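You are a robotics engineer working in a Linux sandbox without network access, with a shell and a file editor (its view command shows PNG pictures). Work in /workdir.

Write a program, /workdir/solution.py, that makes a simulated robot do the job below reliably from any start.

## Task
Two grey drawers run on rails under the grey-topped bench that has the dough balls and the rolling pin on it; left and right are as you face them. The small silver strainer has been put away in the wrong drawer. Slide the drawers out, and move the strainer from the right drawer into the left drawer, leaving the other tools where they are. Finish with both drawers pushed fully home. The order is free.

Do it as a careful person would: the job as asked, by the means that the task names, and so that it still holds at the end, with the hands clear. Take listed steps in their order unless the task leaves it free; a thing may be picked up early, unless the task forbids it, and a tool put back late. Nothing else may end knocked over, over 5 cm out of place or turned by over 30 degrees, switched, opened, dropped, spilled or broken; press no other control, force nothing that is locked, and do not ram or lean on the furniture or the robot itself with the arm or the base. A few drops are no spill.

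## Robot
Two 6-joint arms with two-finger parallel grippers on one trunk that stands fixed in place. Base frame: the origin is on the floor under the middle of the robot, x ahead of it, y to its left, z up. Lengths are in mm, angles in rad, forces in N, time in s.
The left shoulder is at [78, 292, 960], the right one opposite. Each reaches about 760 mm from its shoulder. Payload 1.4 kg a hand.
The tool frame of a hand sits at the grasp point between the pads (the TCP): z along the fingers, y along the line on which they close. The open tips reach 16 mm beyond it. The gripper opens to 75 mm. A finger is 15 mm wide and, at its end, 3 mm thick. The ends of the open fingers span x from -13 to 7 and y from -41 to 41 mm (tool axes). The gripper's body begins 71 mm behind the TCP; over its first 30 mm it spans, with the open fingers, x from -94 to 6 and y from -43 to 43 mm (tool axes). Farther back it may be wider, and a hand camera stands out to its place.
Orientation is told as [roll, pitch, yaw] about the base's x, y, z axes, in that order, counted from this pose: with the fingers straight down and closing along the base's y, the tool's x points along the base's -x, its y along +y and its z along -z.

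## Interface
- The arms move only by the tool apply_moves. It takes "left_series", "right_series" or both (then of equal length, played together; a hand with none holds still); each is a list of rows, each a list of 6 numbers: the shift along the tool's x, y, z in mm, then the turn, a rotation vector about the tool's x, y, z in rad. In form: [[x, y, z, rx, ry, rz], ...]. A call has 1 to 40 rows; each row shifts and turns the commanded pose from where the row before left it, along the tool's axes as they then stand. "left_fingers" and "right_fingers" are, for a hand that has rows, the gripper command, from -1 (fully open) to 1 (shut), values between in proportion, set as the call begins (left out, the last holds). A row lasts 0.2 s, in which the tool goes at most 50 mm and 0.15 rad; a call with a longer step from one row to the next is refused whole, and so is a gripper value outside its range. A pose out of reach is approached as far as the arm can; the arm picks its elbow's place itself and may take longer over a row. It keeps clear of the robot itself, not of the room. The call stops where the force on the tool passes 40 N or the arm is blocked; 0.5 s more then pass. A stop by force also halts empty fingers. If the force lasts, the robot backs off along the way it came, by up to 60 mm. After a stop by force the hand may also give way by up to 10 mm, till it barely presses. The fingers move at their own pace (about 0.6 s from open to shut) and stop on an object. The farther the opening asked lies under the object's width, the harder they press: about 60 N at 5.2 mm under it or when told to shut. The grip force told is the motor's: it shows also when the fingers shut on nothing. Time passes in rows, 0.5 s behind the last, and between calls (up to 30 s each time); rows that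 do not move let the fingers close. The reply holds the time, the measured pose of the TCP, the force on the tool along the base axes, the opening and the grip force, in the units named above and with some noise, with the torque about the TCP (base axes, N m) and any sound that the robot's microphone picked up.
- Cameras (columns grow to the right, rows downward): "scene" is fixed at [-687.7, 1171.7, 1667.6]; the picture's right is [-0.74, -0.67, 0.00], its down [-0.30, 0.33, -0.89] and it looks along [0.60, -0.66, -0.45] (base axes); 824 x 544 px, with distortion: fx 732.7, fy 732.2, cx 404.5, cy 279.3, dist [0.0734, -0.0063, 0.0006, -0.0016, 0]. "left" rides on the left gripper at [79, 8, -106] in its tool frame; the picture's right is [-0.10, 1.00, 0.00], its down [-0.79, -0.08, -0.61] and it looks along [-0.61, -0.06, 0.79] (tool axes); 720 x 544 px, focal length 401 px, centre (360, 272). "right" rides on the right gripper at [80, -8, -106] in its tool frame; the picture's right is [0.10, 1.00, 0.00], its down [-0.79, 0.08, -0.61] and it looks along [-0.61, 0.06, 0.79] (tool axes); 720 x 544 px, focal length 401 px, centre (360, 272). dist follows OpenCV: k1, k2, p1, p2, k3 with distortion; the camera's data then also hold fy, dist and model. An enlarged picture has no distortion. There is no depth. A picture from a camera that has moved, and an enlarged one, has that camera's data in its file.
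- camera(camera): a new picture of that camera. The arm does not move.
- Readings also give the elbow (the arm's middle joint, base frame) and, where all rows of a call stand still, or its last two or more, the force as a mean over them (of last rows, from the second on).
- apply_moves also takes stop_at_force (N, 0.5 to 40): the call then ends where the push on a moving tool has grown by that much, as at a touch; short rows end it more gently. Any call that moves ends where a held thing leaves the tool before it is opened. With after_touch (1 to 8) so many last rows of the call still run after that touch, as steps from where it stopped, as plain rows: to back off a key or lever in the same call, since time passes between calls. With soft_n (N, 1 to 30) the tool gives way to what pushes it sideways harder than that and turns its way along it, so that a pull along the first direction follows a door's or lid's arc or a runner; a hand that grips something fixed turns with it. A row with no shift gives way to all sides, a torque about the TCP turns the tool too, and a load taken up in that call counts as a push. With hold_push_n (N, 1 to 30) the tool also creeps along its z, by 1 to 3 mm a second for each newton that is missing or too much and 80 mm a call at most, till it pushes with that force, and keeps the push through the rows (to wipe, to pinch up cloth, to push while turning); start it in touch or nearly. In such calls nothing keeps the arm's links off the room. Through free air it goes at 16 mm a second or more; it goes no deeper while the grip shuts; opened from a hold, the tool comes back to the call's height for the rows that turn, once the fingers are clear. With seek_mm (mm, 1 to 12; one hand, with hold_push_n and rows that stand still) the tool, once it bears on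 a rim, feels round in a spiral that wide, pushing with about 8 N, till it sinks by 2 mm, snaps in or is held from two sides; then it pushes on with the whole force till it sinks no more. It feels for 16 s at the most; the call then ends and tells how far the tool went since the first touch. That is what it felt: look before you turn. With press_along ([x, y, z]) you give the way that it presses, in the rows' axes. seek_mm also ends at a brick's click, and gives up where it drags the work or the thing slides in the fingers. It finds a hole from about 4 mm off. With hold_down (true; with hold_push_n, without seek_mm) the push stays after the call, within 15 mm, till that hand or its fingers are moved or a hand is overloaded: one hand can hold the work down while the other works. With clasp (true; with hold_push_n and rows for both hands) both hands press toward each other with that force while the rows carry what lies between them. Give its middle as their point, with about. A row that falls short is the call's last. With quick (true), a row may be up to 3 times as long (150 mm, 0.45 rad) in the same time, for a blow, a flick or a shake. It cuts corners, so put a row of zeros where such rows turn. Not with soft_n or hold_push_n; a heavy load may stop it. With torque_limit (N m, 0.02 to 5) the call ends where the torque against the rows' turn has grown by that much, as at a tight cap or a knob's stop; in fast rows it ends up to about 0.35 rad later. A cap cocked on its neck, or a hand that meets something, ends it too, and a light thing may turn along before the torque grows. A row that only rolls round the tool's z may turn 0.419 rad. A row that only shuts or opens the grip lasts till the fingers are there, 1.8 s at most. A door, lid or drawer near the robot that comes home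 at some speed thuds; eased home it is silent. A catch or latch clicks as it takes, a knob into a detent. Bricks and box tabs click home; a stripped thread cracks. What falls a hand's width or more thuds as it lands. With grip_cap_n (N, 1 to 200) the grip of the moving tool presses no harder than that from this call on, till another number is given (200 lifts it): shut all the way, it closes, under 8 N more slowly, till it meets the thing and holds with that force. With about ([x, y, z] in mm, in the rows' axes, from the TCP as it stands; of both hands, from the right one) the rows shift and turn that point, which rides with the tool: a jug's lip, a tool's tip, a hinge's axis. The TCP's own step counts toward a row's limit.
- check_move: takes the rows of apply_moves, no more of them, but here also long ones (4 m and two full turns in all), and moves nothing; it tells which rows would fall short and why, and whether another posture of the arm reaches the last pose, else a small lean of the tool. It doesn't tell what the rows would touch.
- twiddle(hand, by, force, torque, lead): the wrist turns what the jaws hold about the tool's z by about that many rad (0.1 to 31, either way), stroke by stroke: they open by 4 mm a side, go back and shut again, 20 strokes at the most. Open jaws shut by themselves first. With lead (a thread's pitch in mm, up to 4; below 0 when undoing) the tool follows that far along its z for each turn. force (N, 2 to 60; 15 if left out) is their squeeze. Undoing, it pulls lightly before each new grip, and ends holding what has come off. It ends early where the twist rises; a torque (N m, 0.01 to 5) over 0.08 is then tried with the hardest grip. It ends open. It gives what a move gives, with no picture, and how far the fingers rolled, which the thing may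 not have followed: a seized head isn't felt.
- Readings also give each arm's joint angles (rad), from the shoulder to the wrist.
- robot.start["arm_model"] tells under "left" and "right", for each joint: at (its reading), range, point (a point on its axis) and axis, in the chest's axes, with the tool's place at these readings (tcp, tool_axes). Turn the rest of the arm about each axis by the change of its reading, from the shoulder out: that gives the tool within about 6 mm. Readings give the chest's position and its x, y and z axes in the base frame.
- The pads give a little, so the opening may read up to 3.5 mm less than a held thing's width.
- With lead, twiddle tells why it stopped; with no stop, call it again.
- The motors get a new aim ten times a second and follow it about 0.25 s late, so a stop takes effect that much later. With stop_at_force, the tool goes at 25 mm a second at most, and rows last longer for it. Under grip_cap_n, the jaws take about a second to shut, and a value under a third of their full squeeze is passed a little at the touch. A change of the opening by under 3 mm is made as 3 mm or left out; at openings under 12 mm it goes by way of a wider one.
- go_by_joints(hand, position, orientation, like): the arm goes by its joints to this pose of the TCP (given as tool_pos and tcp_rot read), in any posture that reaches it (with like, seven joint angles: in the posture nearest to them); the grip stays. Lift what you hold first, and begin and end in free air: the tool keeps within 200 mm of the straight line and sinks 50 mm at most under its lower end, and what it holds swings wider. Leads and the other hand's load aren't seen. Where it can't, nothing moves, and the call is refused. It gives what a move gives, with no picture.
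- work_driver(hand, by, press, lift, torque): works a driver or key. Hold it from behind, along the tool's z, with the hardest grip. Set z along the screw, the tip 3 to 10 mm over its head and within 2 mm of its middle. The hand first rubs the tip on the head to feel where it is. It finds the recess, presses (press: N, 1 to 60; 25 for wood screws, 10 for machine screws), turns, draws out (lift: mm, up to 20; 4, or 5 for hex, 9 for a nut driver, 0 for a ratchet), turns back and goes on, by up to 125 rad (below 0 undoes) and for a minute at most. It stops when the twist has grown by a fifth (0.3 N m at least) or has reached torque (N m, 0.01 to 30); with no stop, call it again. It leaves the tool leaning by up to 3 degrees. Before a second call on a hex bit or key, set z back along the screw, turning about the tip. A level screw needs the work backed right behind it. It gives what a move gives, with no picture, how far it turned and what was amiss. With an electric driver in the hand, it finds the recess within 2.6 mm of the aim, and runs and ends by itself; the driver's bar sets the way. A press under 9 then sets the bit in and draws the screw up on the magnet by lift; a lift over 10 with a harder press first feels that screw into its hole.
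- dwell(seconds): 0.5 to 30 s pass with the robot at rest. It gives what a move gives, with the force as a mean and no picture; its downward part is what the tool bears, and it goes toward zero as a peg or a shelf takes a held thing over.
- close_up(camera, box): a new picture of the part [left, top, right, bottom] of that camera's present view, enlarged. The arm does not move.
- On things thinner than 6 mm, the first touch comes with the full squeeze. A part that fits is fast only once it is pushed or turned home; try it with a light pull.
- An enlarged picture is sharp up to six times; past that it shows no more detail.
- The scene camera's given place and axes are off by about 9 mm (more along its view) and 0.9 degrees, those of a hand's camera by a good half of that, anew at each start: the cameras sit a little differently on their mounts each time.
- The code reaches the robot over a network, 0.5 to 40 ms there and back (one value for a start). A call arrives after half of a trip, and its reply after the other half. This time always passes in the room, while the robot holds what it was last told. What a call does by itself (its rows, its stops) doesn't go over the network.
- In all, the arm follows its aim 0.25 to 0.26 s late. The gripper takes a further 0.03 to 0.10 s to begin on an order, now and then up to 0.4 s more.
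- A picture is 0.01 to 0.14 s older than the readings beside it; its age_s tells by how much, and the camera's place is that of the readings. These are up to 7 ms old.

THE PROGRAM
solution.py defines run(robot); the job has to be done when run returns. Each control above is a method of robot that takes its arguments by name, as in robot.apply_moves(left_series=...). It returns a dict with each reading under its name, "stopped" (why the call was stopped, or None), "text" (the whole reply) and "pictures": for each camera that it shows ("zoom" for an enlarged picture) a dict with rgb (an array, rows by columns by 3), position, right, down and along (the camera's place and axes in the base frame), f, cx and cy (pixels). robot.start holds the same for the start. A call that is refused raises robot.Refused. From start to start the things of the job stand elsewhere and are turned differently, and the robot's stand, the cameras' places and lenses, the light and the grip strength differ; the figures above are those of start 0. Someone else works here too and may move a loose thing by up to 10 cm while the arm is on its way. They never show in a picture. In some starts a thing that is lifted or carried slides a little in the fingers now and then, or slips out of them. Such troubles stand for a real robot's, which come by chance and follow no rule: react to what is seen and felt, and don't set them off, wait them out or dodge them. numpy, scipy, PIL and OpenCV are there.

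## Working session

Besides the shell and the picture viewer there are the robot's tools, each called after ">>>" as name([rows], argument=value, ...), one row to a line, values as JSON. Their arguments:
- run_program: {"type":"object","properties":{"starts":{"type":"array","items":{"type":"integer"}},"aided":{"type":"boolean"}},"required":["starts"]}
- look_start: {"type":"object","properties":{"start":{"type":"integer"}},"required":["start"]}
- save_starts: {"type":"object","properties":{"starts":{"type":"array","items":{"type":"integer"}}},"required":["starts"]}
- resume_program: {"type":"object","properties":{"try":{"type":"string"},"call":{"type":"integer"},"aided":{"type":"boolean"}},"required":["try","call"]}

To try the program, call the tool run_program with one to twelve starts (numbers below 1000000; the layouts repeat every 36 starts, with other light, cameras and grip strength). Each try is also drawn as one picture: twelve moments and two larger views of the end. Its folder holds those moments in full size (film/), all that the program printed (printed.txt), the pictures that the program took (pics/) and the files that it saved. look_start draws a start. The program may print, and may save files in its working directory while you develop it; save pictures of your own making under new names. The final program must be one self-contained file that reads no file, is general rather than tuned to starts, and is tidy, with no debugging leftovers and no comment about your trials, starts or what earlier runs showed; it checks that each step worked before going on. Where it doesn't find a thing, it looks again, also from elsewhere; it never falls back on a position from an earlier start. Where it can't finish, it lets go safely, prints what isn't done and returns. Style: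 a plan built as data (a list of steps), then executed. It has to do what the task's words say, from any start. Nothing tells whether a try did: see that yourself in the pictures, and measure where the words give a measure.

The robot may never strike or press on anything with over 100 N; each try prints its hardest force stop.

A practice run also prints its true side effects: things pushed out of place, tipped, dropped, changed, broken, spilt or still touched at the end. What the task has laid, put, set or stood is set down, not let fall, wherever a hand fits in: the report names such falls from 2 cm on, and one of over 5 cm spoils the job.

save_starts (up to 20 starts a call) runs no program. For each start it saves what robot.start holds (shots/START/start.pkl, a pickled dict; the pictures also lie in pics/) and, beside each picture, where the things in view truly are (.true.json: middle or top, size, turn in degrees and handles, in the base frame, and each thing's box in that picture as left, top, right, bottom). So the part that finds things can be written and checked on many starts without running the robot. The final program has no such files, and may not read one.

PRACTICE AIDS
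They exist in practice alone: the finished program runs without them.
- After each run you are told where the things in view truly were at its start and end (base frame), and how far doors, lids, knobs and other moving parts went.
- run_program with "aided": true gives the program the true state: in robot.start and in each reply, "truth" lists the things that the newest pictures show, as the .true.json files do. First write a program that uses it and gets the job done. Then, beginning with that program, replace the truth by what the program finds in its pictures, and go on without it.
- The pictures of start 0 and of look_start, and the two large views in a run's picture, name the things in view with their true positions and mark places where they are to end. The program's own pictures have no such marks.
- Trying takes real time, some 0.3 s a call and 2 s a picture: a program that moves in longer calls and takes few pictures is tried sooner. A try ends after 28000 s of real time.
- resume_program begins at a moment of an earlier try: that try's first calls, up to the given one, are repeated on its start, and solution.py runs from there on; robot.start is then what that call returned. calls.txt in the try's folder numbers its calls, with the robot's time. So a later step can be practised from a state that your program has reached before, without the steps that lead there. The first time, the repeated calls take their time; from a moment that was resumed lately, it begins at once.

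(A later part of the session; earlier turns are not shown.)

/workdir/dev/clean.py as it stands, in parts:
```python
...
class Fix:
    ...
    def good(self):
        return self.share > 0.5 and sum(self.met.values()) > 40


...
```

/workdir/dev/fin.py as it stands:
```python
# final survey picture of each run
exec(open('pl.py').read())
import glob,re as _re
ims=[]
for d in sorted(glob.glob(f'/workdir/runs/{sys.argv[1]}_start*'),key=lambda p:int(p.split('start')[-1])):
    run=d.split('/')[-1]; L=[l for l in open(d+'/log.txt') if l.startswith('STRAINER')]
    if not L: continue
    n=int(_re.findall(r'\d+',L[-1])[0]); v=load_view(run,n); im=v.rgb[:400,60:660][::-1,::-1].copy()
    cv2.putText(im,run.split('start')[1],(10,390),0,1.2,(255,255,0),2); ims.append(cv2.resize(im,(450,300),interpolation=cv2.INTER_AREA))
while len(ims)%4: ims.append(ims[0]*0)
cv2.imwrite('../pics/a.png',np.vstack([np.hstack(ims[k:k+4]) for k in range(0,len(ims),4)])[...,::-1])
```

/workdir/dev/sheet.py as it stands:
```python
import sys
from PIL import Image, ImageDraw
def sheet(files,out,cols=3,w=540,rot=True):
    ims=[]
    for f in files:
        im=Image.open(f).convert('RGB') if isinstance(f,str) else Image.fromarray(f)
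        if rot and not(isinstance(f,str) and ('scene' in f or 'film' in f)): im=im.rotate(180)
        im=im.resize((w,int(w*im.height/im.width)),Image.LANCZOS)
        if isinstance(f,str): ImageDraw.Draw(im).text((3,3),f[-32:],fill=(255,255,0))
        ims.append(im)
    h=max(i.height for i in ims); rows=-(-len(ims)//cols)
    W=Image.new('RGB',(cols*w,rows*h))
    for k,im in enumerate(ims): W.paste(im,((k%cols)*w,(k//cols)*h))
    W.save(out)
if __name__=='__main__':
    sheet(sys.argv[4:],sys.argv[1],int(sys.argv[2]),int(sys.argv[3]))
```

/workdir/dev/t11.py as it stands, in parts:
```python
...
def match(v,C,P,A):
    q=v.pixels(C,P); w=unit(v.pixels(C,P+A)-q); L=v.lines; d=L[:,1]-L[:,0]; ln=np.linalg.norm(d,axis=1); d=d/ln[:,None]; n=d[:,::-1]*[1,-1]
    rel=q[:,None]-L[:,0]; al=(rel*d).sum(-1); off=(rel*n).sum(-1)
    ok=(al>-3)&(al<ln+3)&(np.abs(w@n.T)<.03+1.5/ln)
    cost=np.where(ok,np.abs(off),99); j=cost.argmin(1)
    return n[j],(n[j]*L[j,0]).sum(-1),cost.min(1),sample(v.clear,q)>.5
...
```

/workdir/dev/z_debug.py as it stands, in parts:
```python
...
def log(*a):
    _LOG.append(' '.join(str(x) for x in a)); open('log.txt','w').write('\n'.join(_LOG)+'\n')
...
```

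>>> run_program(starts=[87,88,91,78,99,74,100,101,102,104,105,107], aided=true)

```text
start 87: the program ran to its end; ended at 455 s after 497 calls; force stops 0; side effects: none; picture: runs/019_start87/film.png
truly, at the start (base frame, mm): right shaping bench drawer middle [790.0, -80.0, 723.0], slid to 0.0 (shut 0.0, open 320.0); left shaping bench drawer middle [790.0, 280.0, 723.0], slid to 0.0 (shut 0.0, open 320.0); rolling pin middle [740.0, 430.0, 908.0], turned -90.0 degrees; flour bowl middle [800.0, -180.0, 915.0], turned -180.0 degrees
truly, at the end (base frame, mm): right shaping bench drawer middle [790.0, -80.0, 723.0], slid to 0.0 (shut 0.0, open 320.0); left shaping bench drawer middle [790.0, 280.0, 723.0], slid to 0.0 (shut 0.0, open 320.0)
truly, parts that move: right shaping bench drawer slides from 0 (shut) to 320 (open) mm: 0 at the start, 0 to 310.1 on the way, 0 at the end; left shaping bench drawer slides from 0 (shut) to 320 (open) mm: 0 at the start, 0 to 316.8 on the way, 0 at the end
The strainer lies in the left drawer, and both drawers are home.

start 88: the program ran to its end; ended at 510 s after 579 calls; force stops 0; side effects: none; picture: runs/019_start88/film.png
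truly, at the start (base frame, mm): right shaping bench drawer middle [690.0, -130.0, 723.0], slid to 0.0 (shut 0.0, open 320.0); left shaping bench drawer middle [690.0, 230.0, 723.0], slid to 0.0 (shut 0.0, open 320.0); rolling pin middle [640.0, 380.0, 908.0], turned -90.0 degrees; flour bowl middle [700.0, -230.0, 915.0], turned -180.0 degrees; pastry brush middle [770.0, 450.0, 886.0], turned -100.0 degrees; dough in a tub middle [750.0, -500.0, 907.0], turned 180.0 degrees; dough ball middle [720.0, 50.0, 899.0]; dough tub middle [750.0, -500.0, 944.0], turned -90.0 degrees; potato masher middle [772.0, -186.0, 726.0], turned -178.0 degrees; dough tub lid middle [750.0, -500.0, 1003.0], turned -90.0 degrees; whisk middle [772.0, 230.0, 723.0], turned 179.0 degrees
truly, at the end (base frame, mm): right shaping bench drawer middle [690.0, -130.0, 723.0], slid to 0.1 (shut 0.0, open 320.0); left shaping bench drawer middle [690.0, 230.0, 723.0], slid to 0.0 (shut 0.0, open 320.0); rolling pin middle [640.0, 380.0, 908.0], turned -90.0 degrees
truly, parts that move: right shaping bench drawer slides from 0 (shut) to 320 (open) mm: 0 at the start, 0 to 288 on the way, 0.1 at the end; left shaping bench drawer slides from 0 (shut) to 320 (open) mm: 0 at the start, 0 to 251.2 on the way, 0 at the end
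The strainer lies in the left drawer, and both drawers are home.

start 91: the program ran to its end; ended at 457 s after 523 calls; force stops 0; side effects: none; picture: runs/019_start91/film.png
truly, at the start (base frame, mm): right shaping bench drawer middle [790.0, -180.0, 723.0], slid to 0.0 (shut 0.0, open 320.0); left shaping bench drawer middle [790.0, 180.0, 723.0], slid to 0.0 (shut 0.0, open 320.0); tea strainer middle [844.0, -180.0, 720.0], turned -178.0 degrees; rolling pin middle [740.0, 330.0, 908.0], turned -90.0 degrees; flour bowl middle [800.0, -280.0, 915.0], turned -180.0 degrees
truly, at the end (base frame, mm): right shaping bench drawer middle [790.0, -180.0, 723.0], slid to 0.0 (shut 0.0, open 320.0); left shaping bench drawer middle [790.0, 180.0, 723.0], slid to 0.0 (shut 0.0, open 320.0)
truly, parts that move: right shaping bench drawer slides from 0 (shut) to 320 (open) mm: 0 at the start, 0 to 320 on the way, 0 at the end; left shaping bench drawer slides from 0 (shut) to 320 (open) mm: 0 at the start, 0 to 319.2 on the way, 0 at the end
Trying to push the right drawer home: the right drawer's handle was not seen
The strainer lies in the left drawer, and both drawers are home.

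start 78: the program ran to its end; ended at 672 s after 736 calls; force stops 0; side effects: none; picture: runs/019_start78/film.png
truly, at the start (base frame, mm): right shaping bench drawer middle [740.0, -180.0, 723.0], slid to 0.0 (shut 0.0, open 320.0); left shaping bench drawer middle [740.0, 180.0, 723.0], slid to 0.0 (shut 0.0, open 320.0); rolling pin middle [690.0, 330.0, 908.0], turned -90.0 degrees; flour bowl middle [750.0, -280.0, 915.0], turned -180.0 degrees; pastry brush middle [820.0, 400.0, 886.0], turned -100.0 degrees
truly, at the end (base frame, mm): right shaping bench drawer middle [740.0, -180.0, 723.0], slid to 0.0 (shut 0.0, open 320.0); left shaping bench drawer middle [740.0, 180.0, 723.0], slid to 0.0 (shut 0.0, open 320.0); rolling pin middle [690.0, 330.0, 908.0], turned -90.0 degrees
truly, parts that move: right shaping bench drawer slides from 0 (shut) to 320 (open) mm: 0 at the start, 0 to 314.5 on the way, 0 at the end; left shaping bench drawer slides from 0 (shut) to 320 (open) mm: 0 at the start, 0 to 311.5 on the way, 0 at the end
Trying to move the strainer into the left drawer: the strainer is no longer where it was seen
The strainer lies in the left drawer, and both drawers are home.

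start 99: the program ran to its end; ended at 436 s after 506 calls; force stops 0; side effects: none; picture: runs/019_start99/film.png
truly, at the start (base frame, mm): right shaping bench drawer middle [690.0, -130.0, 723.0], slid to 0.0 (shut 0.0, open 320.0); left shaping bench drawer middle [690.0, 230.0, 723.0], slid to 0.0 (shut 0.0, open 320.0); tea strainer middle [749.0, -130.0, 720.0], turned -178.0 degrees; rolling pin middle [640.0, 380.0, 908.0], turned -90.0 degrees; flour bowl middle [700.0, -230.0, 915.0], turned -180.0 degrees; potato masher middle [749.0, -230.0, 726.0], turned -178.0 degrees; pastry brush middle [770.0, 450.0, 886.0], turned -100.0 degrees; dough in a tub middle [750.0, -500.0, 907.0], turned 180.0 degrees; dough tub middle [750.0, -500.0, 944.0], turned -90.0 degrees; dough ball middle [720.0, 50.0, 899.0]; wooden spatula middle [772.0, 330.0, 702.0], turned -178.0 degrees; dough tub lid middle [750.0, -500.0, 1003.0], turned -90.0 degrees; whisk middle [772.0, 230.0, 723.0], turned 179.0 degrees
truly, at the end (base frame, mm): right shaping bench drawer middle [690.0, -130.0, 723.0], slid to 0.0 (shut 0.0, open 320.0); left shaping bench drawer middle [690.0, 230.0, 723.0], slid to 0.0 (shut 0.0, open 320.0); rolling pin middle [640.0, 380.0, 908.0], turned -90.0 degrees
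truly, parts that move: right shaping bench drawer slides from 0 (shut) to 320 (open) mm: 0 at the start, 0 to 262 on the way, 0 at the end; left shaping bench drawer slides from 0 (shut) to 320 (open) mm: 0 at the start, 0 to 251.1 on the way, 0 at the end
The strainer lies in the left drawer, and both drawers are home.

start 74: the program ran to its end; ended at 508 s after 628 calls; force stops 0; side effects: none; picture: runs/019_start74/film.png
truly, at the start (base frame, mm): right shaping bench drawer middle [827.0, 360.0, 723.0], slid to 0.0 (shut 0.0, open 320.0); left shaping bench drawer middle [573.0, 615.0, 723.0], slid to 0.0 (shut 0.0, open 320.0); dough ball middle [721.0, 509.0, 899.0]; rolling pin middle [431.0, 686.0, 908.0], turned -45.0 degrees
truly, at the end (base frame, mm): right shaping bench drawer middle [827.0, 360.0, 723.0], slid to 0.0 (shut 0.0, open 320.0); left shaping bench drawer middle [573.0, 615.0, 723.0], slid to 0.0 (shut 0.0, open 320.0); rolling pin middle [431.0, 686.0, 908.0], turned -45.0 degrees
truly, parts that move: right shaping bench drawer slides from 0 (shut) to 320 (open) mm: 0 at the start, 0 to 314.7 on the way, 0 at the end; left shaping bench drawer slides from 0 (shut) to 320 (open) mm: 0 at the start, 0 to 247.6 on the way, 0 at the end
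The strainer lies in the left drawer, and both drawers are home.

start 100: the program ran to its end; ended at 426 s after 489 calls; force stops 0; side effects: none; picture: runs/019_start100/film.png
truly, at the start (base frame, mm): right shaping bench drawer middle [790.0, -130.0, 723.0], slid to 0.0 (shut 0.0, open 320.0); left shaping bench drawer middle [790.0, 230.0, 723.0], slid to 0.0 (shut 0.0, open 320.0); tea strainer middle [872.0, -88.0, 720.0], turned -178.0 degrees; left shaping bench drawer inside top [872.0, 230.0, 696.0], turned -90.0 degrees; rolling pin middle [740.0, 380.0, 908.0], turned -90.0 degrees; flour bowl middle [800.0, -230.0, 915.0], turned -180.0 degrees
truly, at the end (base frame, mm): right shaping bench drawer middle [790.0, -130.0, 723.0], slid to 0.0 (shut 0.0, open 320.0); left shaping bench drawer middle [790.0, 230.0, 723.0], slid to 0.0 (shut 0.0, open 320.0); tea strainer middle [864.0, 278.0, 720.0], turned 161.0 degrees
truly, parts that move: right shaping bench drawer slides from 0 (shut) to 320 (open) mm: 0 at the start, 0 to 317.4 on the way, 0 at the end; left shaping bench drawer slides from 0 (shut) to 320 (open) mm: 0 at the start, 0 to 320 on the way, 0 at the end
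The strainer lies in the left drawer, and both drawers are home.

start 101: the program ran to its end; ended at 438 s after 493 calls; force stops 0; side effects: none; picture: runs/019_start101/film.png
truly, at the start (base frame, mm): right shaping bench drawer middle [790.0, -130.0, 723.0], slid to 0.0 (shut 0.0, open 320.0); left shaping bench drawer middle [790.0, 230.0, 723.0], slid to 0.0 (shut 0.0, open 320.0); tea strainer middle [900.0, -130.0, 720.0], turned -178.0 degrees; rolling pin middle [740.0, 380.0, 908.0], turned -90.0 degrees; flour bowl middle [800.0, -230.0, 915.0], turned -180.0 degrees
truly, at the end (base frame, mm): right shaping bench drawer middle [790.0, -130.0, 723.0], slid to 0.0 (shut 0.0, open 320.0); left shaping bench drawer middle [790.0, 230.0, 723.0], slid to 0.0 (shut 0.0, open 320.0); tea strainer middle [787.0, 181.0, 728.0], turned 170.0 degrees
truly, parts that move: right shaping bench drawer slides from 0 (shut) to 320 (open) mm: 0 at the start, 0 to 319.5 on the way, 0 at the end; left shaping bench drawer slides from 0 (shut) to 320 (open) mm: 0 at the start, 0 to 317.4 on the way, 0 at the end
The strainer lies in the left drawer, and both drawers are home.

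start 102: the program ran to its end; ended at 457 s after 520 calls; force stops 0; side effects: none; picture: runs/019_start102/film.png
truly, at the start (base frame, mm): right shaping bench drawer middle [740.0, -130.0, 723.0], slid to 0.0 (shut 0.0, open 320.0); left shaping bench drawer middle [740.0, 230.0, 723.0], slid to 0.0 (shut 0.0, open 320.0); tea strainer middle [816.0, -87.0, 720.0], turned -173.0 degrees; rolling pin middle [690.0, 380.0, 908.0], turned -90.0 degrees; flour bowl middle [750.0, -230.0, 915.0], turned -180.0 degrees; pastry brush middle [820.0, 450.0, 886.0], turned -100.0 degrees; dough in a tub middle [800.0, -500.0, 907.0], turned 180.0 degrees; dough ball middle [770.0, 50.0, 899.0]
truly, at the end (base frame, mm): right shaping bench drawer middle [740.0, -130.0, 723.0], slid to 0.0 (shut 0.0, open 320.0); left shaping bench drawer middle [740.0, 230.0, 723.0], slid to 0.0 (shut 0.0, open 320.0); rolling pin middle [690.0, 380.0, 908.0], turned -90.0 degrees
truly, parts that move: right shaping bench drawer slides from 0 (shut) to 320 (open) mm: 0 at the start, 0 to 306.2 on the way, 0 at the end; left shaping bench drawer slides from 0 (shut) to 320 (open) mm: 0 at the start, 0 to 314.3 on the way, 0 at the end
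The strainer lies in the left drawer, and both drawers are home.

start 104: the program ran to its end; ended at 538 s after 615 calls; force stops 0; side effects: none; picture: runs/019_start104/film.png
truly, at the start (base frame, mm): right shaping bench drawer middle [790.0, -180.0, 723.0], slid to 0.0 (shut 0.0, open 320.0); left shaping bench drawer middle [790.0, 180.0, 723.0], slid to 0.0 (shut 0.0, open 320.0)
truly, at the end (base frame, mm): right shaping bench drawer middle [790.0, -180.0, 723.0], slid to 0.0 (shut 0.0, open 320.0); left shaping bench drawer middle [790.0, 180.0, 723.0], slid to 0.0 (shut 0.0, open 320.0)
truly, parts that move: right shaping bench drawer slides from 0 (shut) to 320 (open) mm: 0 at the start, 0 to 307.1 on the way, 0 at the end; left shaping bench drawer slides from 0 (shut) to 320 (open) mm: 0 at the start, 0 to 306.3 on the way, 0 at the end
The strainer lies in the left drawer, and both drawers are home.

start 105: the program ran to its end; ended at 415 s after 440 calls; force stops 0; side effects: none; picture: runs/019_start105/film.png
truly, at the start (base frame, mm): right shaping bench drawer middle [840.0, -230.0, 723.0], slid to 0.0 (shut 0.0, open 320.0); left shaping bench drawer middle [840.0, 130.0, 723.0], slid to 0.0 (shut 0.0, open 320.0)
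truly, at the end (base frame, mm): right shaping bench drawer middle [840.0, -230.0, 723.0], slid to 0.0 (shut 0.0, open 320.0); left shaping bench drawer middle [840.0, 130.0, 723.0], slid to 0.0 (shut 0.0, open 320.0); tea strainer middle [822.0, 208.0, 720.0], turned -14.0 degrees
truly, parts that move: right shaping bench drawer slides from 0 (shut) to 320 (open) mm: 0 at the start, 0 to 315.4 on the way, 0 at the end; left shaping bench drawer slides from 0 (shut) to 320 (open) mm: 0 at the start, 0 to 316.2 on the way, 0 at the end
The strainer lies in the left drawer, and both drawers are home.

start 107: the program ran to its end; ended at 465 s after 563 calls; force stops 0; side effects: none; picture: runs/019_start107/film.png
truly, at the start (base frame, mm): right shaping bench drawer middle [690.0, -80.0, 723.0], slid to 0.0 (shut 0.0, open 320.0); left shaping bench drawer middle [690.0, 280.0, 723.0], slid to 0.0 (shut 0.0, open 320.0); rolling pin middle [640.0, 430.0, 908.0], turned -90.0 degrees; flour bowl middle [700.0, -180.0, 915.0], turned -180.0 degrees; dough ball middle [720.0, 100.0, 899.0]; dough in a tub middle [750.0, -450.0, 907.0], turned 180.0 degrees; dough tub middle [750.0, -450.0, 944.0], turned -90.0 degrees; dough tub lid middle [750.0, -450.0, 1003.0], turned -90.0 degrees; pastry brush middle [770.0, 500.0, 886.0], turned -100.0 degrees; potato masher middle [772.0, -133.0, 726.0], turned -178.0 degrees; flour scoop middle [772.0, 180.0, 717.0], turned 179.0 degrees; whisk middle [772.0, 280.0, 723.0], turned 179.0 degrees; dough ball middle [830.0, 200.0, 899.0]
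truly, at the end (base frame, mm): right shaping bench drawer middle [690.0, -80.0, 723.0], slid to 0.0 (shut 0.0, open 320.0); left shaping bench drawer middle [690.0, 280.0, 723.0], slid to -0.0 (shut 0.0, open 320.0); rolling pin middle [640.0, 430.0, 908.0], turned -90.0 degrees
truly, parts that move: right shaping bench drawer slides from 0 (shut) to 320 (open) mm: 0 at the start, 0 to 263.1 on the way, 0 at the end; left shaping bench drawer slides from 0 (shut) to 320 (open) mm: 0 at the start, 0 to 263.4 on the way, -0 at the end
The strainer lies in the left drawer, and both drawers are home.
```

```bash
cd /workdir; grep -lE "leant|hardest press" runs/019_*/log.txt; grep -c thud runs/019_*/log.txt | tr '\n' ' '; for r in runs/019_start*; do echo $r; grep -E "TRANSFER|HELD|TROUBLE in (take|sight|carry)" $r/log.txt | cut -c1-200;  grep STRAINER $r/log.txt | tail -2 | cut -c1-150; done; cd dev; python3 fin.py 019
```

```text
runs/019_start100/log.txt:1 runs/019_start101/log.txt:1 runs/019_start102/log.txt:0 runs/019_start104/log.txt:1 runs/019_start105/log.txt:1 runs/019_start107/log.txt:0 runs/019_start74/log.txt:1 runs/019_start78/log.txt:1 runs/019_start87/log.txt:0 runs/019_start88/log.txt:1 runs/019_start91/log.txt:1 runs/019_start99/log.txt:1 runs/019_start100
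TRANSFER 3.56 left width 14 [-50.6  -1.8   4.1] z [-7.7  2.6 -5.9] out [-25.   0.  40.] to [-121.9  236.   731. ] 170 in [ 0.  0. 70.] 9.1s
HELD 27 [-73.2 227.8 721.4] [320.0, 317.4] [545.0, 278.0, 721.0] 167.0 10 [691.0, 750.0]
STRAINER [29, 30, 31, 32] [-122.4  240.9  729.7] 163 [13.2 -0.4 55.8] [-0.3  0.3] 0.70 0.70 2.7s
STRAINER [29, 30, 31, 32] [-104.2  243.1  700. ] 159 [  0.8  -0.4 -57.3] [2.  0.4] 0.49 0.49 2.4s
runs/019_start101
TRANSFER 4.76 right width 4 [ 23.1 -23.7   3.2] z [-4.6 -3.9 -8. ] out [-25.   0.  40.] to [-201.8  124.   731. ] 180 in [ 0.  0. 70.] 9.2s
HELD 28 [-221.2  150.3  754.3] [317.4, 319.5]
STRAINER [30, 31, 32, 33] [-198.4  137.1  730.1] 172 [ 2.5 -1.  57.2] [ 0.1 26.5] 0.66 0.69 2.6s
STRAINER [30, 31, 32, 33] [-183.4  134.9  697.3] 170 [ -0.2   0.1 -57.3] [-0.4  0.3] 0.37 0.39 2.4s
runs/019_start102
TRANSFER 2.06 left width 4 [ 13.1 -31.2   3.6] z [-4.5  0.4 -8.9] out [-25.   0.  70.] to [-180.8  252.   730. ] 170 in [ 0.  0. 70.] 10.6s
HELD 29 [-187.3  285.1  744.2] [314.3, 306.2] [441.0, 299.0, 726.0] 175.0 4 [696.0, 756.0]
STRAINER [31, 32, 33, 34] [-183.2  246.9  730.1] 174 [13.3 -1.5 55.7] [0.1 0.4] 0.55 0.60 2.7s
STRAINER [31, 32, 33, 34] [-173.6  242.8  699.6] 176 [ -0.1   2.2 -57.3] [0.8 2. ] 0.40 0.43 2.6s
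runs/019_start104
TRANSFER 4.56 right width 14 [-77.    0.9   6.3] z [ 4.2 -1.3 -9. ] out [-85.   0.  70.] to [ -15.5 -148.   730. ] -20 in [-25.   0.  70.] 8.4s
HELD 24 [ -84.6 -120.1  717.6] [306.3, 307.1] [554.0, -129.0, 720.0] -20.0 0 [696.0, 745.0]
TRANSFER 3.18 left width 14 [-59.    0.9   6.3] z [ 4.2 -1.3 -9. ] out [-25.   0.  70.] to [-206.8   68.   730. ] -90 in [ 0.  0. 40.] 9.1s
HELD 39 [-209.7  128.1  718. ] [306.3, 307.1] [411.0, 123.0, 722.0] -88.0 10 [689.0, 754.0]
STRAINER [41, 42, 43, 44] [-205.9   80.5  731.2] -80 [14.   0.2 55.6] [ 1.2 -0.1] 0.62 0.72 2.6s
STRAINER [41, 42, 43, 44] [-196.3   75.   699.2] -77 [  0.7  -0.5 -57.3] [ 1.2 -0.1] 0.47 0.54 2.5s
runs/019_start105
TRANSFER 4.36 right width 14 [-76.4  -0.9   6.5] z [ 3.4  1.3 -9.3] out [-85.   0.  70.] to [-121.1  236.   731.9] -20 in [ 0.  0. 70.] 13.6s
HELD 24 [-192.2  261.3  723.7] [316.2, 315.4]
STRAINER [26, 27, 28, 29] [-122.6  246.   730.5] -15 [13.6  0.8 55.7] [0.5 0.3] 0.61 0.65 2.7s
STRAINER [26, 27, 28, 29] [-110.9  239.6  698. ] -17 [ -0.4   0.3 -57.3] [0.1 1.4] 0.36 0.37 2.7s
runs/019_start107
TRANSFER 2.81 left width 4 [ 23.5 -24.2   3.1] z [-5.7 -2.6 -7.8] out [-85.   0.  70.] to [-139.2  276.   730. ] 150 in [ 0.  0. 70.] 8.5s
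HELD 29 [-133.   310.8  745.4] [263.4, 263.1] [442.0, 359.0, 731.0] 152.0 11 [690.0, 773.0]
STRAINER [31, 32, 33, 34] [-124.6  271.4  731.9] 161 [14.3 -1.3 55.5] [ 1.9 -0.2] 0.50 0.55 2.5s
STRAINER [31, 32, 33, 34] [-112.8  271.1  701. ] 160 [  1.5   0.9 -57.3] [ 2.5 -0.3] 0.35 0.38 2.5s
runs/019_start74
TRANSFER 3.31 left width 14 [-58.4   1.8   6.3] z [ 3.4 -2.6 -9. ] out [-85.   0.  70.] to [ -18.5 -196.   730. ] -20 in [-50.   0.  70.] 8.1s
HELD 28 [ -71.9 -176.8  721.7] [247.5, 314.7] [664.0, 192.0, 721.0] 26.0 2 [695.0, 747.0]
TRANSFER 2.72 left width 14 [-59.    0.    6.3] z [ 4.2  0.  -9.1] out [-25.   0.  70.] to [-138.1  284.   730. ] 81 in [ 0.  0. 40.] 7.9s
HELD 43 [-147.   225.8  727.3] [247.5, 314.7] [315.0, 425.0, 729.0] 127.0 15 [689.0, 768.0]
STRAINER [45, 46, 47, 48] [-158.7  270.7  730.2] 89 [13.6 -0.1 55.7] [ 0.2 -0. ] 0.55 0.72 2.7s
STRAINER [45, 46, 47, 48] [-147.3  285.7  702.2] 83 [  0.3  13.  -55.8] [-2.7  2.6] 0.39 0.49 2.5s
runs/019_start78
TRANSFER 3.17 right width 14 [-56.   0.   7.] z [  0.   0. -10.] out [ 0.  0. 70.] to [-191.4 -196.   730. ] -80 in [ 0.  0. 70.] 10.8s
HELD 29 [-200.7 -139.8  731.9] [311.5, 314.4] [376.0, -152.0, 724.0] -81.0 6 [690.0, 757.0]
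TRANSFER 2.32 left width 14 [-56.6   0.    7. ] z [  0.9   0.  -10. ] out [-25.   0.  70.] to [-51.4 228.  730. ] -10 in [ 0.  0. 70.] 10.6s
TRANSFER 3.23 right width 14 [-52.    0.8   5.7] z [-5.7 -1.1 -8.1] out [ 0.  0. 70.] to [-211.7   68.   730. ] -90 in [ 0.  0. 40.] 10.7s
HELD 55 [-211.3  120.3  718.8] [311.5, 314.4] [366.0, 106.0, 720.0] -91.0 4 [694.0, 746.0]
STRAINER [57, 58, 59, 60] [-210.8   60.2  730.6] -91 [13.5  0.7 55.7] [0.6 0.4] 0.60 0.69 2.7s
STRAINER [57, 58, 59, 60] [-199.    55.2  698.3] -86 [  0.3  -0.3 -57.3] [0.6 0.1] 0.45 0.51 2.6s
runs/019_start87
TRANSFER 3.36 left width 4 [23.9 23.7  2.5] z [-6.7  3.9 -6.3] out [-50.   0.  70.] to [-32.9 236.  730. ] 180 in [-85.   0.  70.] 8.9s
HELD 26 [-50.2 212.9 741.8] [316.8, 310.1] [644.0, 337.0, 723.0] -178.0 5 [691.0, 754.0]
STRAINER [28, 29, 30, 31] [-24.  232.9 730.5] 176 [13.9  0.3 55.6] [ 0.5 -0.4] 0.63 0.69 2.7s
STRAINER [28, 29, 30, 31] [ -6.9 238.2 705.5] 172 [  3.7  -0.3 -57.2] [ 5.9 -0.9] 0.50 0.53 2.6s
runs/019_start88
TRANSFER 3.02 left width 14 [-55.4   1.    6.9] z [-0.9 -1.4 -9.9] out [ 0.  0. 70.] to [-150.7   92.   730. ] -90 in [ 0.  0. 40.] 11.1s
HELD 28 [-151.1  147.3  716.8] [251.2, 287.8] [372.0, 184.0, 720.0] -90.0 1 [695.0, 745.0]
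STRAINER [30, 31, 32, 33] [-151.3   89.   730.2] -90 [13.5  0.1 55.7] [0.2 0.1] 0.60 0.70 2.5s
STRAINER [30, 31, 32, 33] [-142.7   85.7  698.2] -86 [  0.2  -0.6 -57.3] [0.4 0.2] 0.47 0.55 2.5s
runs/019_start91
TRANSFER 3.34 right width 4 [ 12.8 -30.5   3.7] z [-3.8 -1.4 -9.1] out [ 0.  0. 70.] to [-201.9  124.   730. ] -172 in [ 0.  0. 40.] 8.9s
HELD 31 [-217.5  150.6  751.1] [319.2, 320.0]
STRAINER [33, 34, 35, 36] [-211.1  134.2  729.8] -177 [13.   0.  55.8] [-0.2  0.9] 0.58 0.61 2.6s
STRAINER [33, 34, 35, 36] [-200.1  124.   697.8] -180 [ -0.    0.  -57.3] [0.2 0.3] 0.39 0.42 2.5s
runs/019_start99
TRANSFER 2.54 left width 4 [ 13.1 -31.2   3.6] z [-4.5  0.4 -8.9] out [-50.   0.  40.] to [-112.  244.  730.] 170 in [ 0.  0. 70.] 9.2s
HELD 28 [-118.6  277.4  746.9] [251.1, 262.0] [459.0, 294.0, 724.0] 180.0 2 [696.0, 751.0]
STRAINER [30, 31, 32, 33] [-111.1  241.   729.8] -180 [13.1 -1.3 55.8] [-0.2  0.5] 0.64 0.68 2.7s
STRAINER [30, 31, 32, 33] [-98.6 241.8 702.1] -180 [  2.   -0.2 -57.3] [ 3.5 -0.1] 0.48 0.50 2.6s
```

View /workdir/pics/a.png

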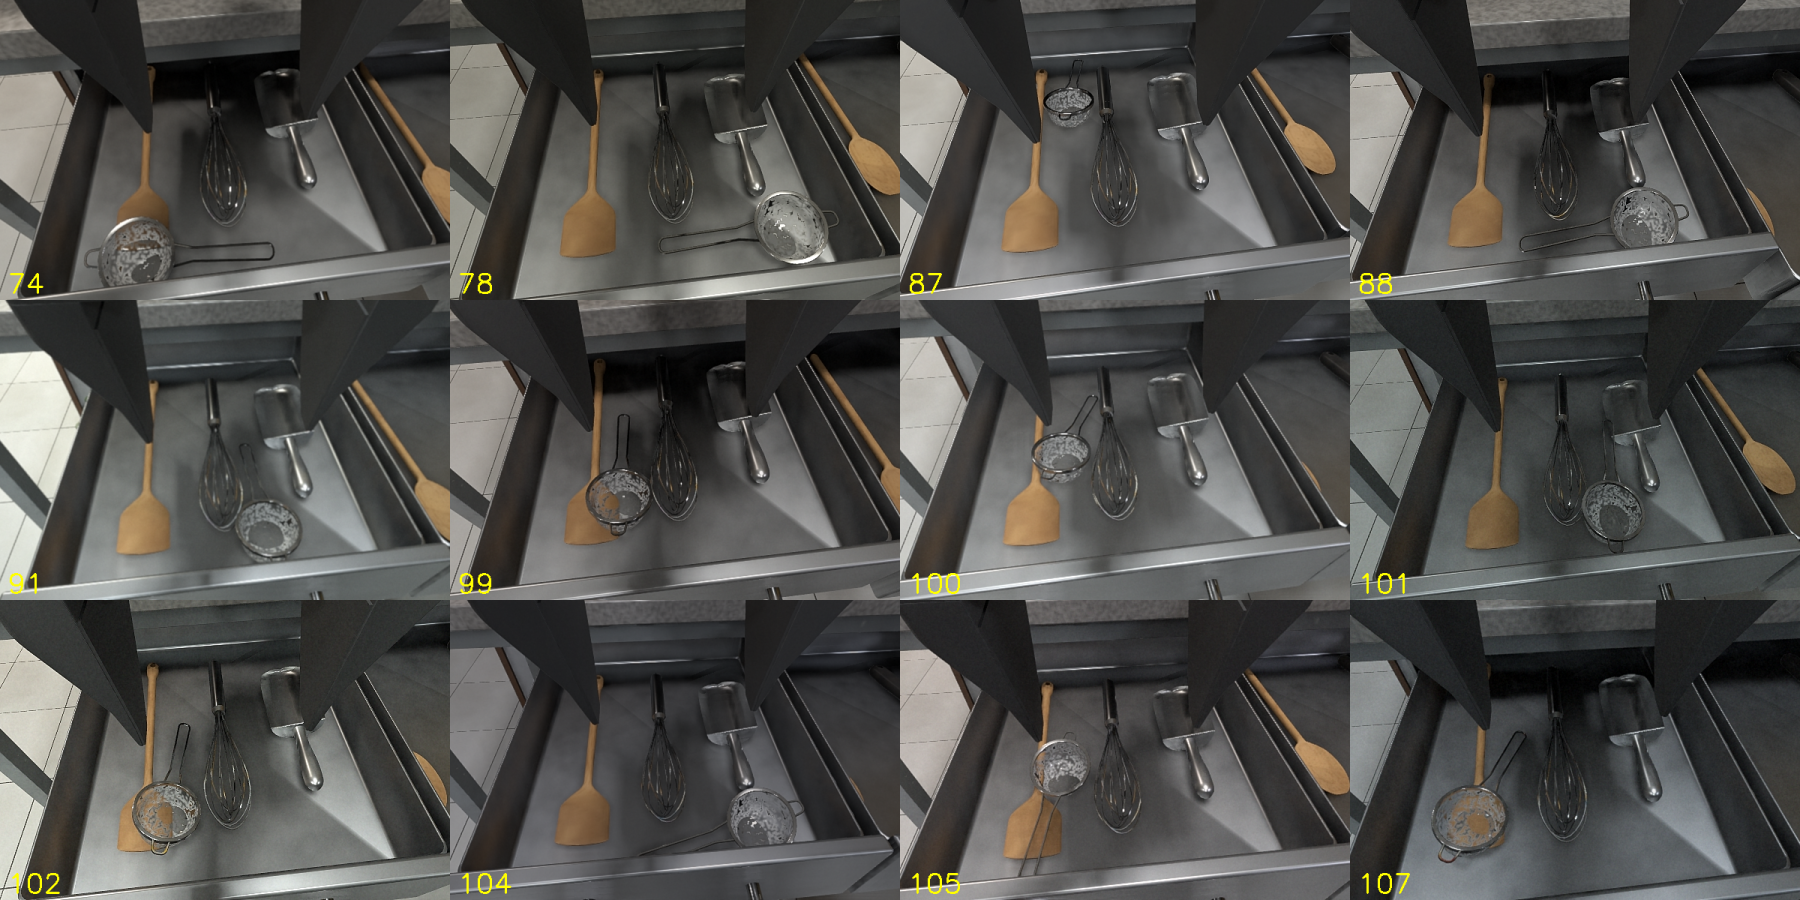

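```bash
cd /workdir && for s in 100 101 104 74 88; do echo == $s; grep -B3 -A3 thud runs/019_start$s/log.txt | cut -c1-170; done; grep -A12 -B3 -m1 "BAD" runs/019_start91/log.txt | grep -E "LOOK|STROKE|TROUB" | cut -c1-220; grep -E "STROKE right 0|LOOK" runs/019_start91/log.txt | tail -9 | cut -c1-200
```

```text
== 100
  r 405.4 6 [  -6.5 -182.6  750.4] lag [-9.4 -2.3  4.1] [-1.6  0.9 -1.2] F [-12.3  -3.5   6.2] op 11.3 53.9
  r 407.1 6 [  -3.8 -182.8  750.4] lag [-9.7 -2.4  4.1] [-1.6  0.7 -1.2] F [-12.9  -3.    6.3] op 11.3 54.2
  r 408.9 6 [  -1.  -182.8  750.1] lag [-9.9 -2.4  3.8] [-1.7  0.9 -1.3] F [-12.9  -4.4   6.8] op 11.2 54.1
  r 410.6 6 [   1.5 -182.7  749.9] lag [-10.4  -2.4   3.6] [-1.8  1.  -1.3] F [-18.6  -6.3  10.3] op 11.3 54.5 EXTRA ['heard: thud']
  r 412.3 6 [   1.7 -182.9  750. ] lag [-13.2  -2.6   3.7] [-1.9  1.5 -1.4] F [-15.8  -5.1   8.1] op 11.2 54.1
  r 414.0 6 [   1.9 -183.   749.8] lag [-16.   -2.7   3.5] [-2.1  2.2 -1.6] F [-19.7  -4.4  10. ] op 11.2 54.4
  r 415.7 6 [   2.3 -183.4  749.6] lag [-18.6  -3.2   3.3] [-2.5  2.9 -1.9] F [-21.6  -5.   12.3] op 11.2 54.3
== 101
  l 339.9 6 [-10.5 180.5 748.6] lag [-16.6   0.7   1.5] [1.1 2.3 2.1] F [-19.5   0.7  11.3] op 11.2 56.4
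  l 341.7 6 [ -6.6 180.5 748.7] lag [-15.7   0.8   1.6] [1.1 2.4 2.1] F [-19.7   1.9  10.6] op 11.2 56.6
  l 343.4 6 [ -3.9 180.3 748.6] lag [-16.    0.6   1.5] [1.1 2.4 2.1] F [-19.9   1.1  11.2] op 11.2 56.6
  l 345.1 6 [ -1.  180.2 748.6] lag [-16.1   0.5   1.5] [1.1 2.4 2.1] F [-19.7   1.   11.5] op 11.2 57.4 EXTRA ['heard: thud']
  l 346.9 6 [  0.4 180.5 748.4] lag [-17.7   0.8   1.3] [1.3 3.  2.3] F [-24.4   1.2  13.7] op 11.2 57.1
  l 348.6 6 [  0.6 180.7 748.3] lag [-20.5   0.9   1.2] [1.4 3.7 2.3] F [-25.5   0.8  15.5] op 11.2 57.2
  l 349.4 0 [ -0.3 180.1 749.9] lag [-0.9 -0.5  1.6] [0.2 0.1 0.4] F [-4.8  1.2  0.4] op 11.2 57.6
== 104
  r 516.2 7 [  -9.5 -180.8  751.3] lag [-6.5  0.7  4. ] [-1.2  0.5 -0.8] F [-14.1  -2.    7. ] op 11.2 59.6
  r 518.2 7 [  -6.2 -180.8  751.2] lag [-6.2  0.7  3.9] [-1.3  0.4 -0.8] F [-11.1  -2.4   8. ] op 11.2 59.1
  r 520.1 7 [  -1.7 -180.9  751.3] lag [-4.7  0.6  4. ] [-1.3  0.3 -0.9] F [-11.8  -1.9   8.2] op 11.2 58.9
  r 522.1 7 [   1.3 -180.7  751. ] lag [-4.7  0.8  3.7] [-1.3  0.3 -0.8] F [-11.9  -2.6   7.5] op 11.2 59.2 EXTRA ['heard: thud']
  r 524.0 7 [   2.3 -180.8  751.1] lag [-6.7  0.6  3.8] [-1.3  0.3 -1. ] F [-16.3  -3.4  10.3] op 11.2 58.9
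  r 525.9 7 [   2.4 -180.8  750.8] lag [-9.6  0.6  3.5] [-1.6  0.9 -1.3] F [-19.8  -3.5  12.2] op 11.2 58.8
  r 527.9 7 [   2.5 -181.2  750.5] lag [-12.5   0.2   3.2] [-2.2  1.6 -2. ] F [-24.   -3.5  14.5] op 11.2 59.0
== 74
  l 437.3 7 [  1.3 181.4 750.6] lag [-10.   -6.9   2.9] [0.7 0.4 1.6] F [-10.   -9.1  10.6] op 11.8 54.8
  l 439.2 7 [  4.8 181.6 750.5] lag [-9.8 -6.4  2.8] [0.6 0.4 1.7] F [-10.9  -8.8  10.8] op 11.8 54.6
  l 441.2 7 [  8.  181.5 750.5] lag [-9.5 -6.3  2.8] [0.9 0.3 1.8] F [-11.   -9.2  10.3] op 11.8 54.7
  l 443.1 7 [ 10.2 181.7 750.1] lag [-10.3  -6.8   2.4] [0.9 0.2 1.8] F [-13.9 -11.   12.9] op 11.8 54.9 EXTRA ['heard: thud']
  l 445.0 7 [ 10.4 181.9 749.9] lag [-12.4  -8.6   2.2] [0.9 0.4 1.9] F [-17.3 -13.5  14. ] op 11.8 55.6
  l 446.9 7 [ 10.7 182.  750.1] lag [-14.4 -10.3   2.4] [1.  0.6 2.1] F [-18.1 -14.8  14.9] op 11.8 55.5
  l 448.8 7 [ 10.9 182.1 750. ] lag [-16.4 -12.2   2.3] [1.1 0.9 2.4] F [-19.6 -16.4  17.4] op 11.4 55.2
== 88
  r 487.2 7 [  -4.9 -177.5  747.5] lag [-11.3   2.5  -1. ] [-0.1  1.6 -0.1] F [-10.8  -0.3   6.5] op 11.8 52.5
  r 489.1 7 [  -2.8 -177.7  747.6] lag [-12.2   2.3  -0.9] [ 0.   1.6 -0. ] F [-11.5  -1.1   4.8] op 11.8 53.1
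  r 491.1 7 [   0.4 -177.5  747.4] lag [-12.    2.5  -1.1] [ 0.1  1.7 -0. ] F [-10.7  -1.6   6. ] op 11.8 53.2
  r 493.1 7 [   3.5 -177.4  747.5] lag [-11.9   2.6  -1. ] [ 0.1  1.7 -0. ] F [-11.6  -1.1   6.9] op 11.8 53.2 EXTRA ['heard: thud']
  r 495.1 7 [   3.7 -177.4  747.3] lag [-14.7   2.6  -1.2] [-0.   1.8 -0. ] F [-15.5  -1.9   7.8] op 11.8 52.7
  r 497.1 7 [   3.9 -177.4  747.2] lag [-17.5   2.6  -1.3] [-0.1  1.9 -0. ] F [-18.6  -3.1  10.9] op 11.8 53.1
  r 499.1 7 [   4.1 -177.1  747. ] lag [-20.3   2.9  -1.5] [-0.4  2.3 -0.1] F [-23.5  -4.7  12.6] op 11.8 53.0
LOOK 7 right BAD [2, 39, 2] 0.38 corr [0. 0. 0.] [0. 0. 0.] off [ 0.  -5.2 -9.4] slides [0. 0.] [0.0, 0.0] [844.0, -180.0, 720.0] -178.0 0 [696.0, 743.0]
LOOK 8 right good [5, 44, 27] 0.52 corr [ 2.9 -5.7  0.5] [-0.4 -0.3  0.2] off [-2.9  0.4 -9.9] slides [ 0. -0.] [0.0, 0.0] [844.0, -180.0, 720.0] -178.0 0 [696.0, 743.0]
LOOK 41 right good [0, 68, 21] 0.72 corr [ 3.3 -8.1  7.2] [-0.2  0.7  0.5] off [ 1.  -0.2 -9.6] slides [  0. 313.] [0.0, 320.0]
LOOK 42 right good [0, 49, 17] 0.57 corr [ 1.6  4.9 -3.7] [ 1.   0.6 -0.5] off [-0.6 -5.1 -5.9] slides [  0.  198.8] [0.0, 205.6]
STROKE right 0.0 ('right', array([90., 55., 10.]), 0.0) 0.5s
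LOOK 43 right BAD [0, 29, 70] 0.32 corr [0. 0. 0.] [-0.  0. -0.] off [-0.6 -5.1 -5.9] slides [  0.  198.8] [0.0, 205.6]
LOOK 44 right BAD [34, 38, 25] 0.37 corr [0. 0. 0.] [-0. -0.  0.] off [-0.6 -5.1 -5.9] slides [  0.  198.8] [0.0, 205.6]
STROKE right 0.0 ('right', array([90., 55.,  0.]), 0.0) 0.4s
LOOK 45 right BAD [23, 27, 38] 0.35 corr [0. 0. 0.] [-0. -0. -0.] off [-0.6 -5.1 -5.9] slides [  0.  198.8] [0.0, 205.6]
LOOK 46 right good [22, 31, 110] 0.69 corr [-4.5 -2.   6.1] [-0.4 -0.9  0.7] off [  3.9  -3.1 -12. ] slides [  0.  203.9] [0.0, 205.6]
LOOK 47 right BAD [1, 44, 0] 0.36 corr [0. 0. 0.] [-0. -0. -0.] off [  3.9  -3.1 -12. ] slides [0. 0.] [0.0, 0.0]
```

```bash
cd /workdir/dev && cat wv.py pl.py && python3 wv.py 019_start91:7,43,44,45,46,47
```

```text
import sys,pickle,cv2
from sheet import sheet
def load(run,n):
    d=pickle.load(open(f'/workdir/runs/{run}/w{n:03d}.pkl','rb')); d['rgb']=cv2.imdecode(d['rgb'],1); return d
if __name__=='__main__':
    ims=[]
    for a in sys.argv[1:]:
        run,ns=a.split(':')
        ims+=[load(run,int(n))['rgb'] for n in ns.split(',')]
    sheet(ims,'../pics/a.png',min(4,len(ims)) if len(ims)>6 else 3,480 if len(ims)>6 else 600)
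exec(open('data.py').read()); exec(open('clean.py').read())
class R: start={}
def load_plan(f):
    d=raw(f); arms=[]
    for a in d['arms']:
        x=Arm(R,a['hand']); x.__dict__.update(a); P=park_reading(x.hand); x.reply={x.hand+'_tcp_rot':[0,0,0],x.hand+'_tool_pos':P[:3,3],x.hand+'_opening':75}; arms.append(x)
    cl=[]
    for c in d['clutter']:
        x=Clutter.__new__(Clutter); x.__dict__.update(c); cl.append(x)
    return arms,d['strainer'],d['floor'],d['slides'],cl
def yaw(S): return round(float(np.degrees(np.arctan2(S[1,0],S[0,0]))))
def hmap(c):
    h=((c.distance==0)*np.arange(25)*4).max(2)
    return cv2.resize(cv2.applyColorMap((h*4).clip(0,255).astype(np.uint8),cv2.COLORMAP_TURBO)[::-1,::-1],(324,392),interpolation=0)
def load_view(run,n):
    d=raw(f'/workdir/runs/{run}/w{n:03d}.pkl'); d['rgb']=cv2.imdecode(d['rgb'],1)
    v=view_of(d,d['tool'],d['opening'],d['mount_error']); v.rgb=d['rgb']; v.rec=d; v.camera=d.get('camera'); v.slides=d.get('slides'); v.truth={t['name']:t for t in d['truth'] or []}; return v
def draw(im,v,pts,col=(255,255,0),cam=None):
    cv2.polylines(im,[v.pixels(v.camera if cam is None else cam,np.array(pts,float)).round().astype(np.int32)],False,col,1)
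from sheet import sheet
def draw_strainer(im,v,S,col):
    draw(im,v,place(S,circle(34,30)),col); draw(im,v,place(S,np.array([(-38,9,0),(-55,6,0),(-135,7.3,0),(-140,0,0),(-135,-7.3,0),(-55,-6,0),(-38,-9,0)])),col)
    draw(im,v,place(S,np.array([(37, 7, 0), (44, 6, 0), (46.5, 0, 0), (44, -6, 0), (37, -7, 0)])),col)
```

View /workdir/pics/a.png

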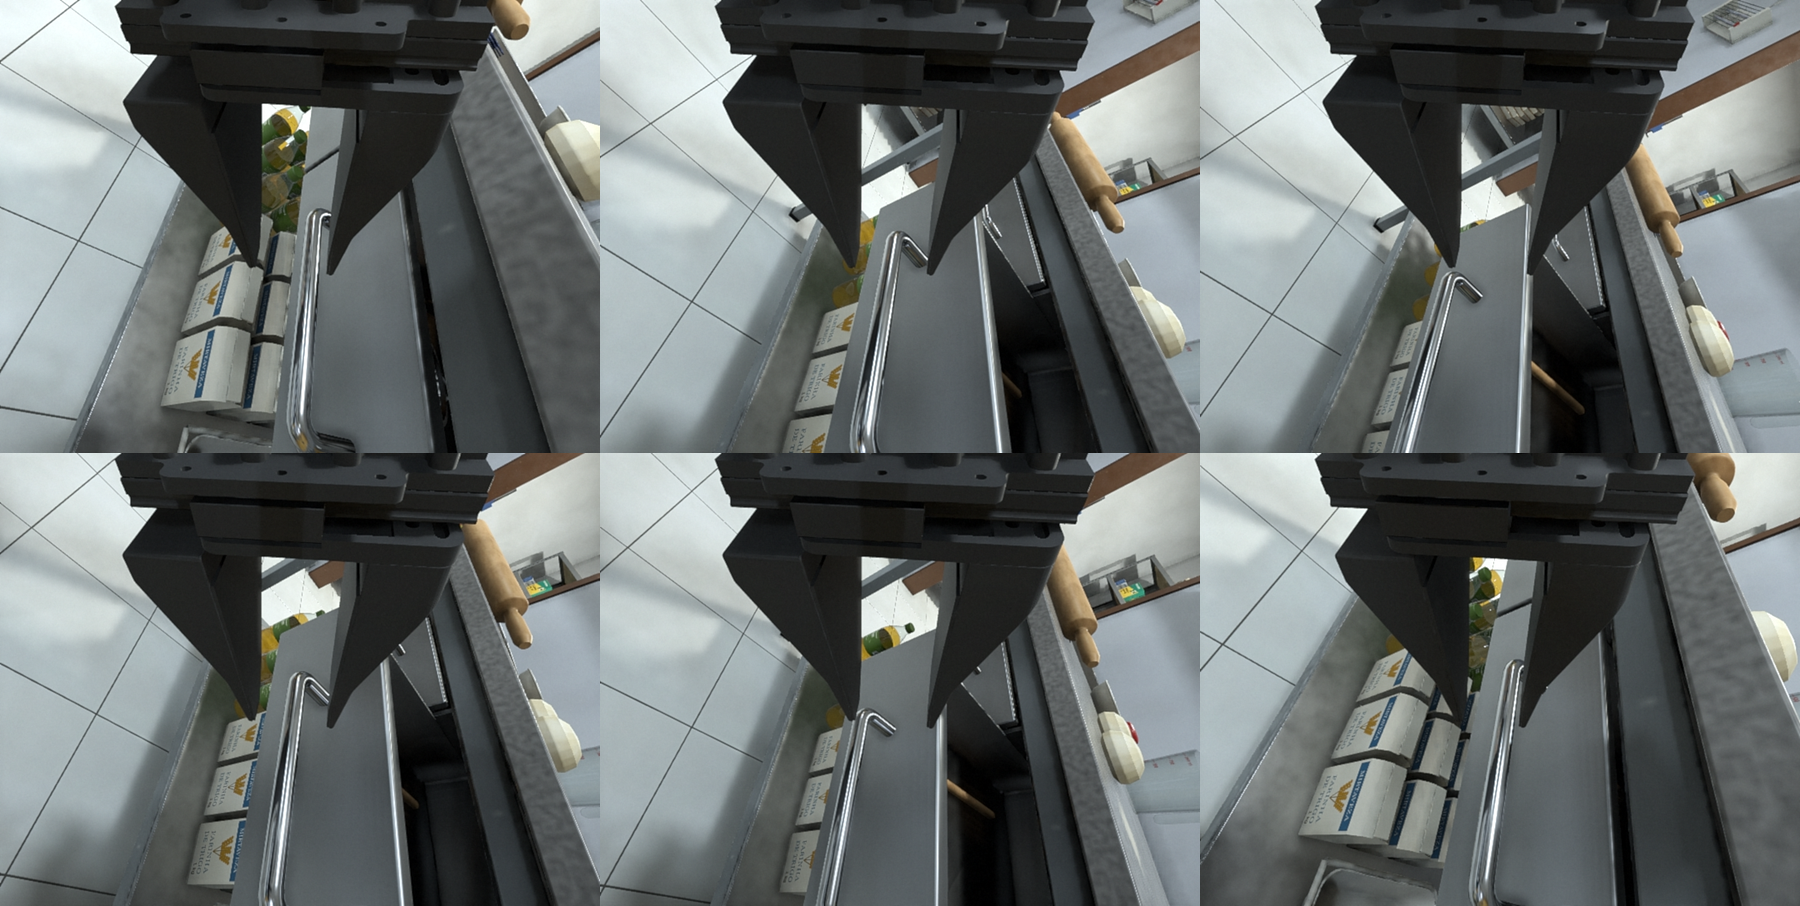

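```bash
cd /workdir && cat > dev/t42.py <<'E'
import re,glob
import numpy as np
np.set_printoptions(suppress=True,precision=1,linewidth=200)
Z=[];M=[];H=[];big=[]
for f in sorted(glob.glob('runs/01[5-9]_start*/log.txt')+glob.glob('runs/0[2-9]*_start*/log.txt')):
    O={'left':[],'right':[]}
    for l in open(f):
        m=re.match(r"LOOK \d+ (\w+) good.*off \[(.*?)\]",l)
        if m: O[m[1]].append([float(x) for x in m[2].split()])
    for h,o in O.items():
        o=np.array(o)
        for k in range(1,len(o)):
            Z.append(o[k]); M.append(o[k]-np.median(np.r_[o[:k],np.zeros((1,3))],0)); H.append(o[k]-o[:k].sum(0)/(k+1))
        if len(o) and np.abs(o.mean(0)).max()>6: big.append((f[5:17],h,o.mean(0),o.std(0)))
for n,a in (('zero',Z),('median',M),('mean',H)):
    a=np.array(a); print(n,np.sqrt((a**2).mean(0)),'share>10',(np.abs(a).max(1)>10).mean().round(3)*100)
for b in big: print(*b)
E
python3 dev/t42.py
```

```text
zero [2.4 3.9 3.7] share>10 3.9
median [2.3 3.1 3.3] share>10 1.7000000000000002
mean [2.3 3.  3.1] share>10 1.0999999999999999
015_start74/ left [-2.   6.5 -0.6] [3.1 2.1 1.4]
016_start74/ left [-2.5  6.2 -0.4] [3.5 1.9 1.4]
019_start100 left [ 2.1 -3.6 -6.1] [4.1 3.1 4.2]
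```

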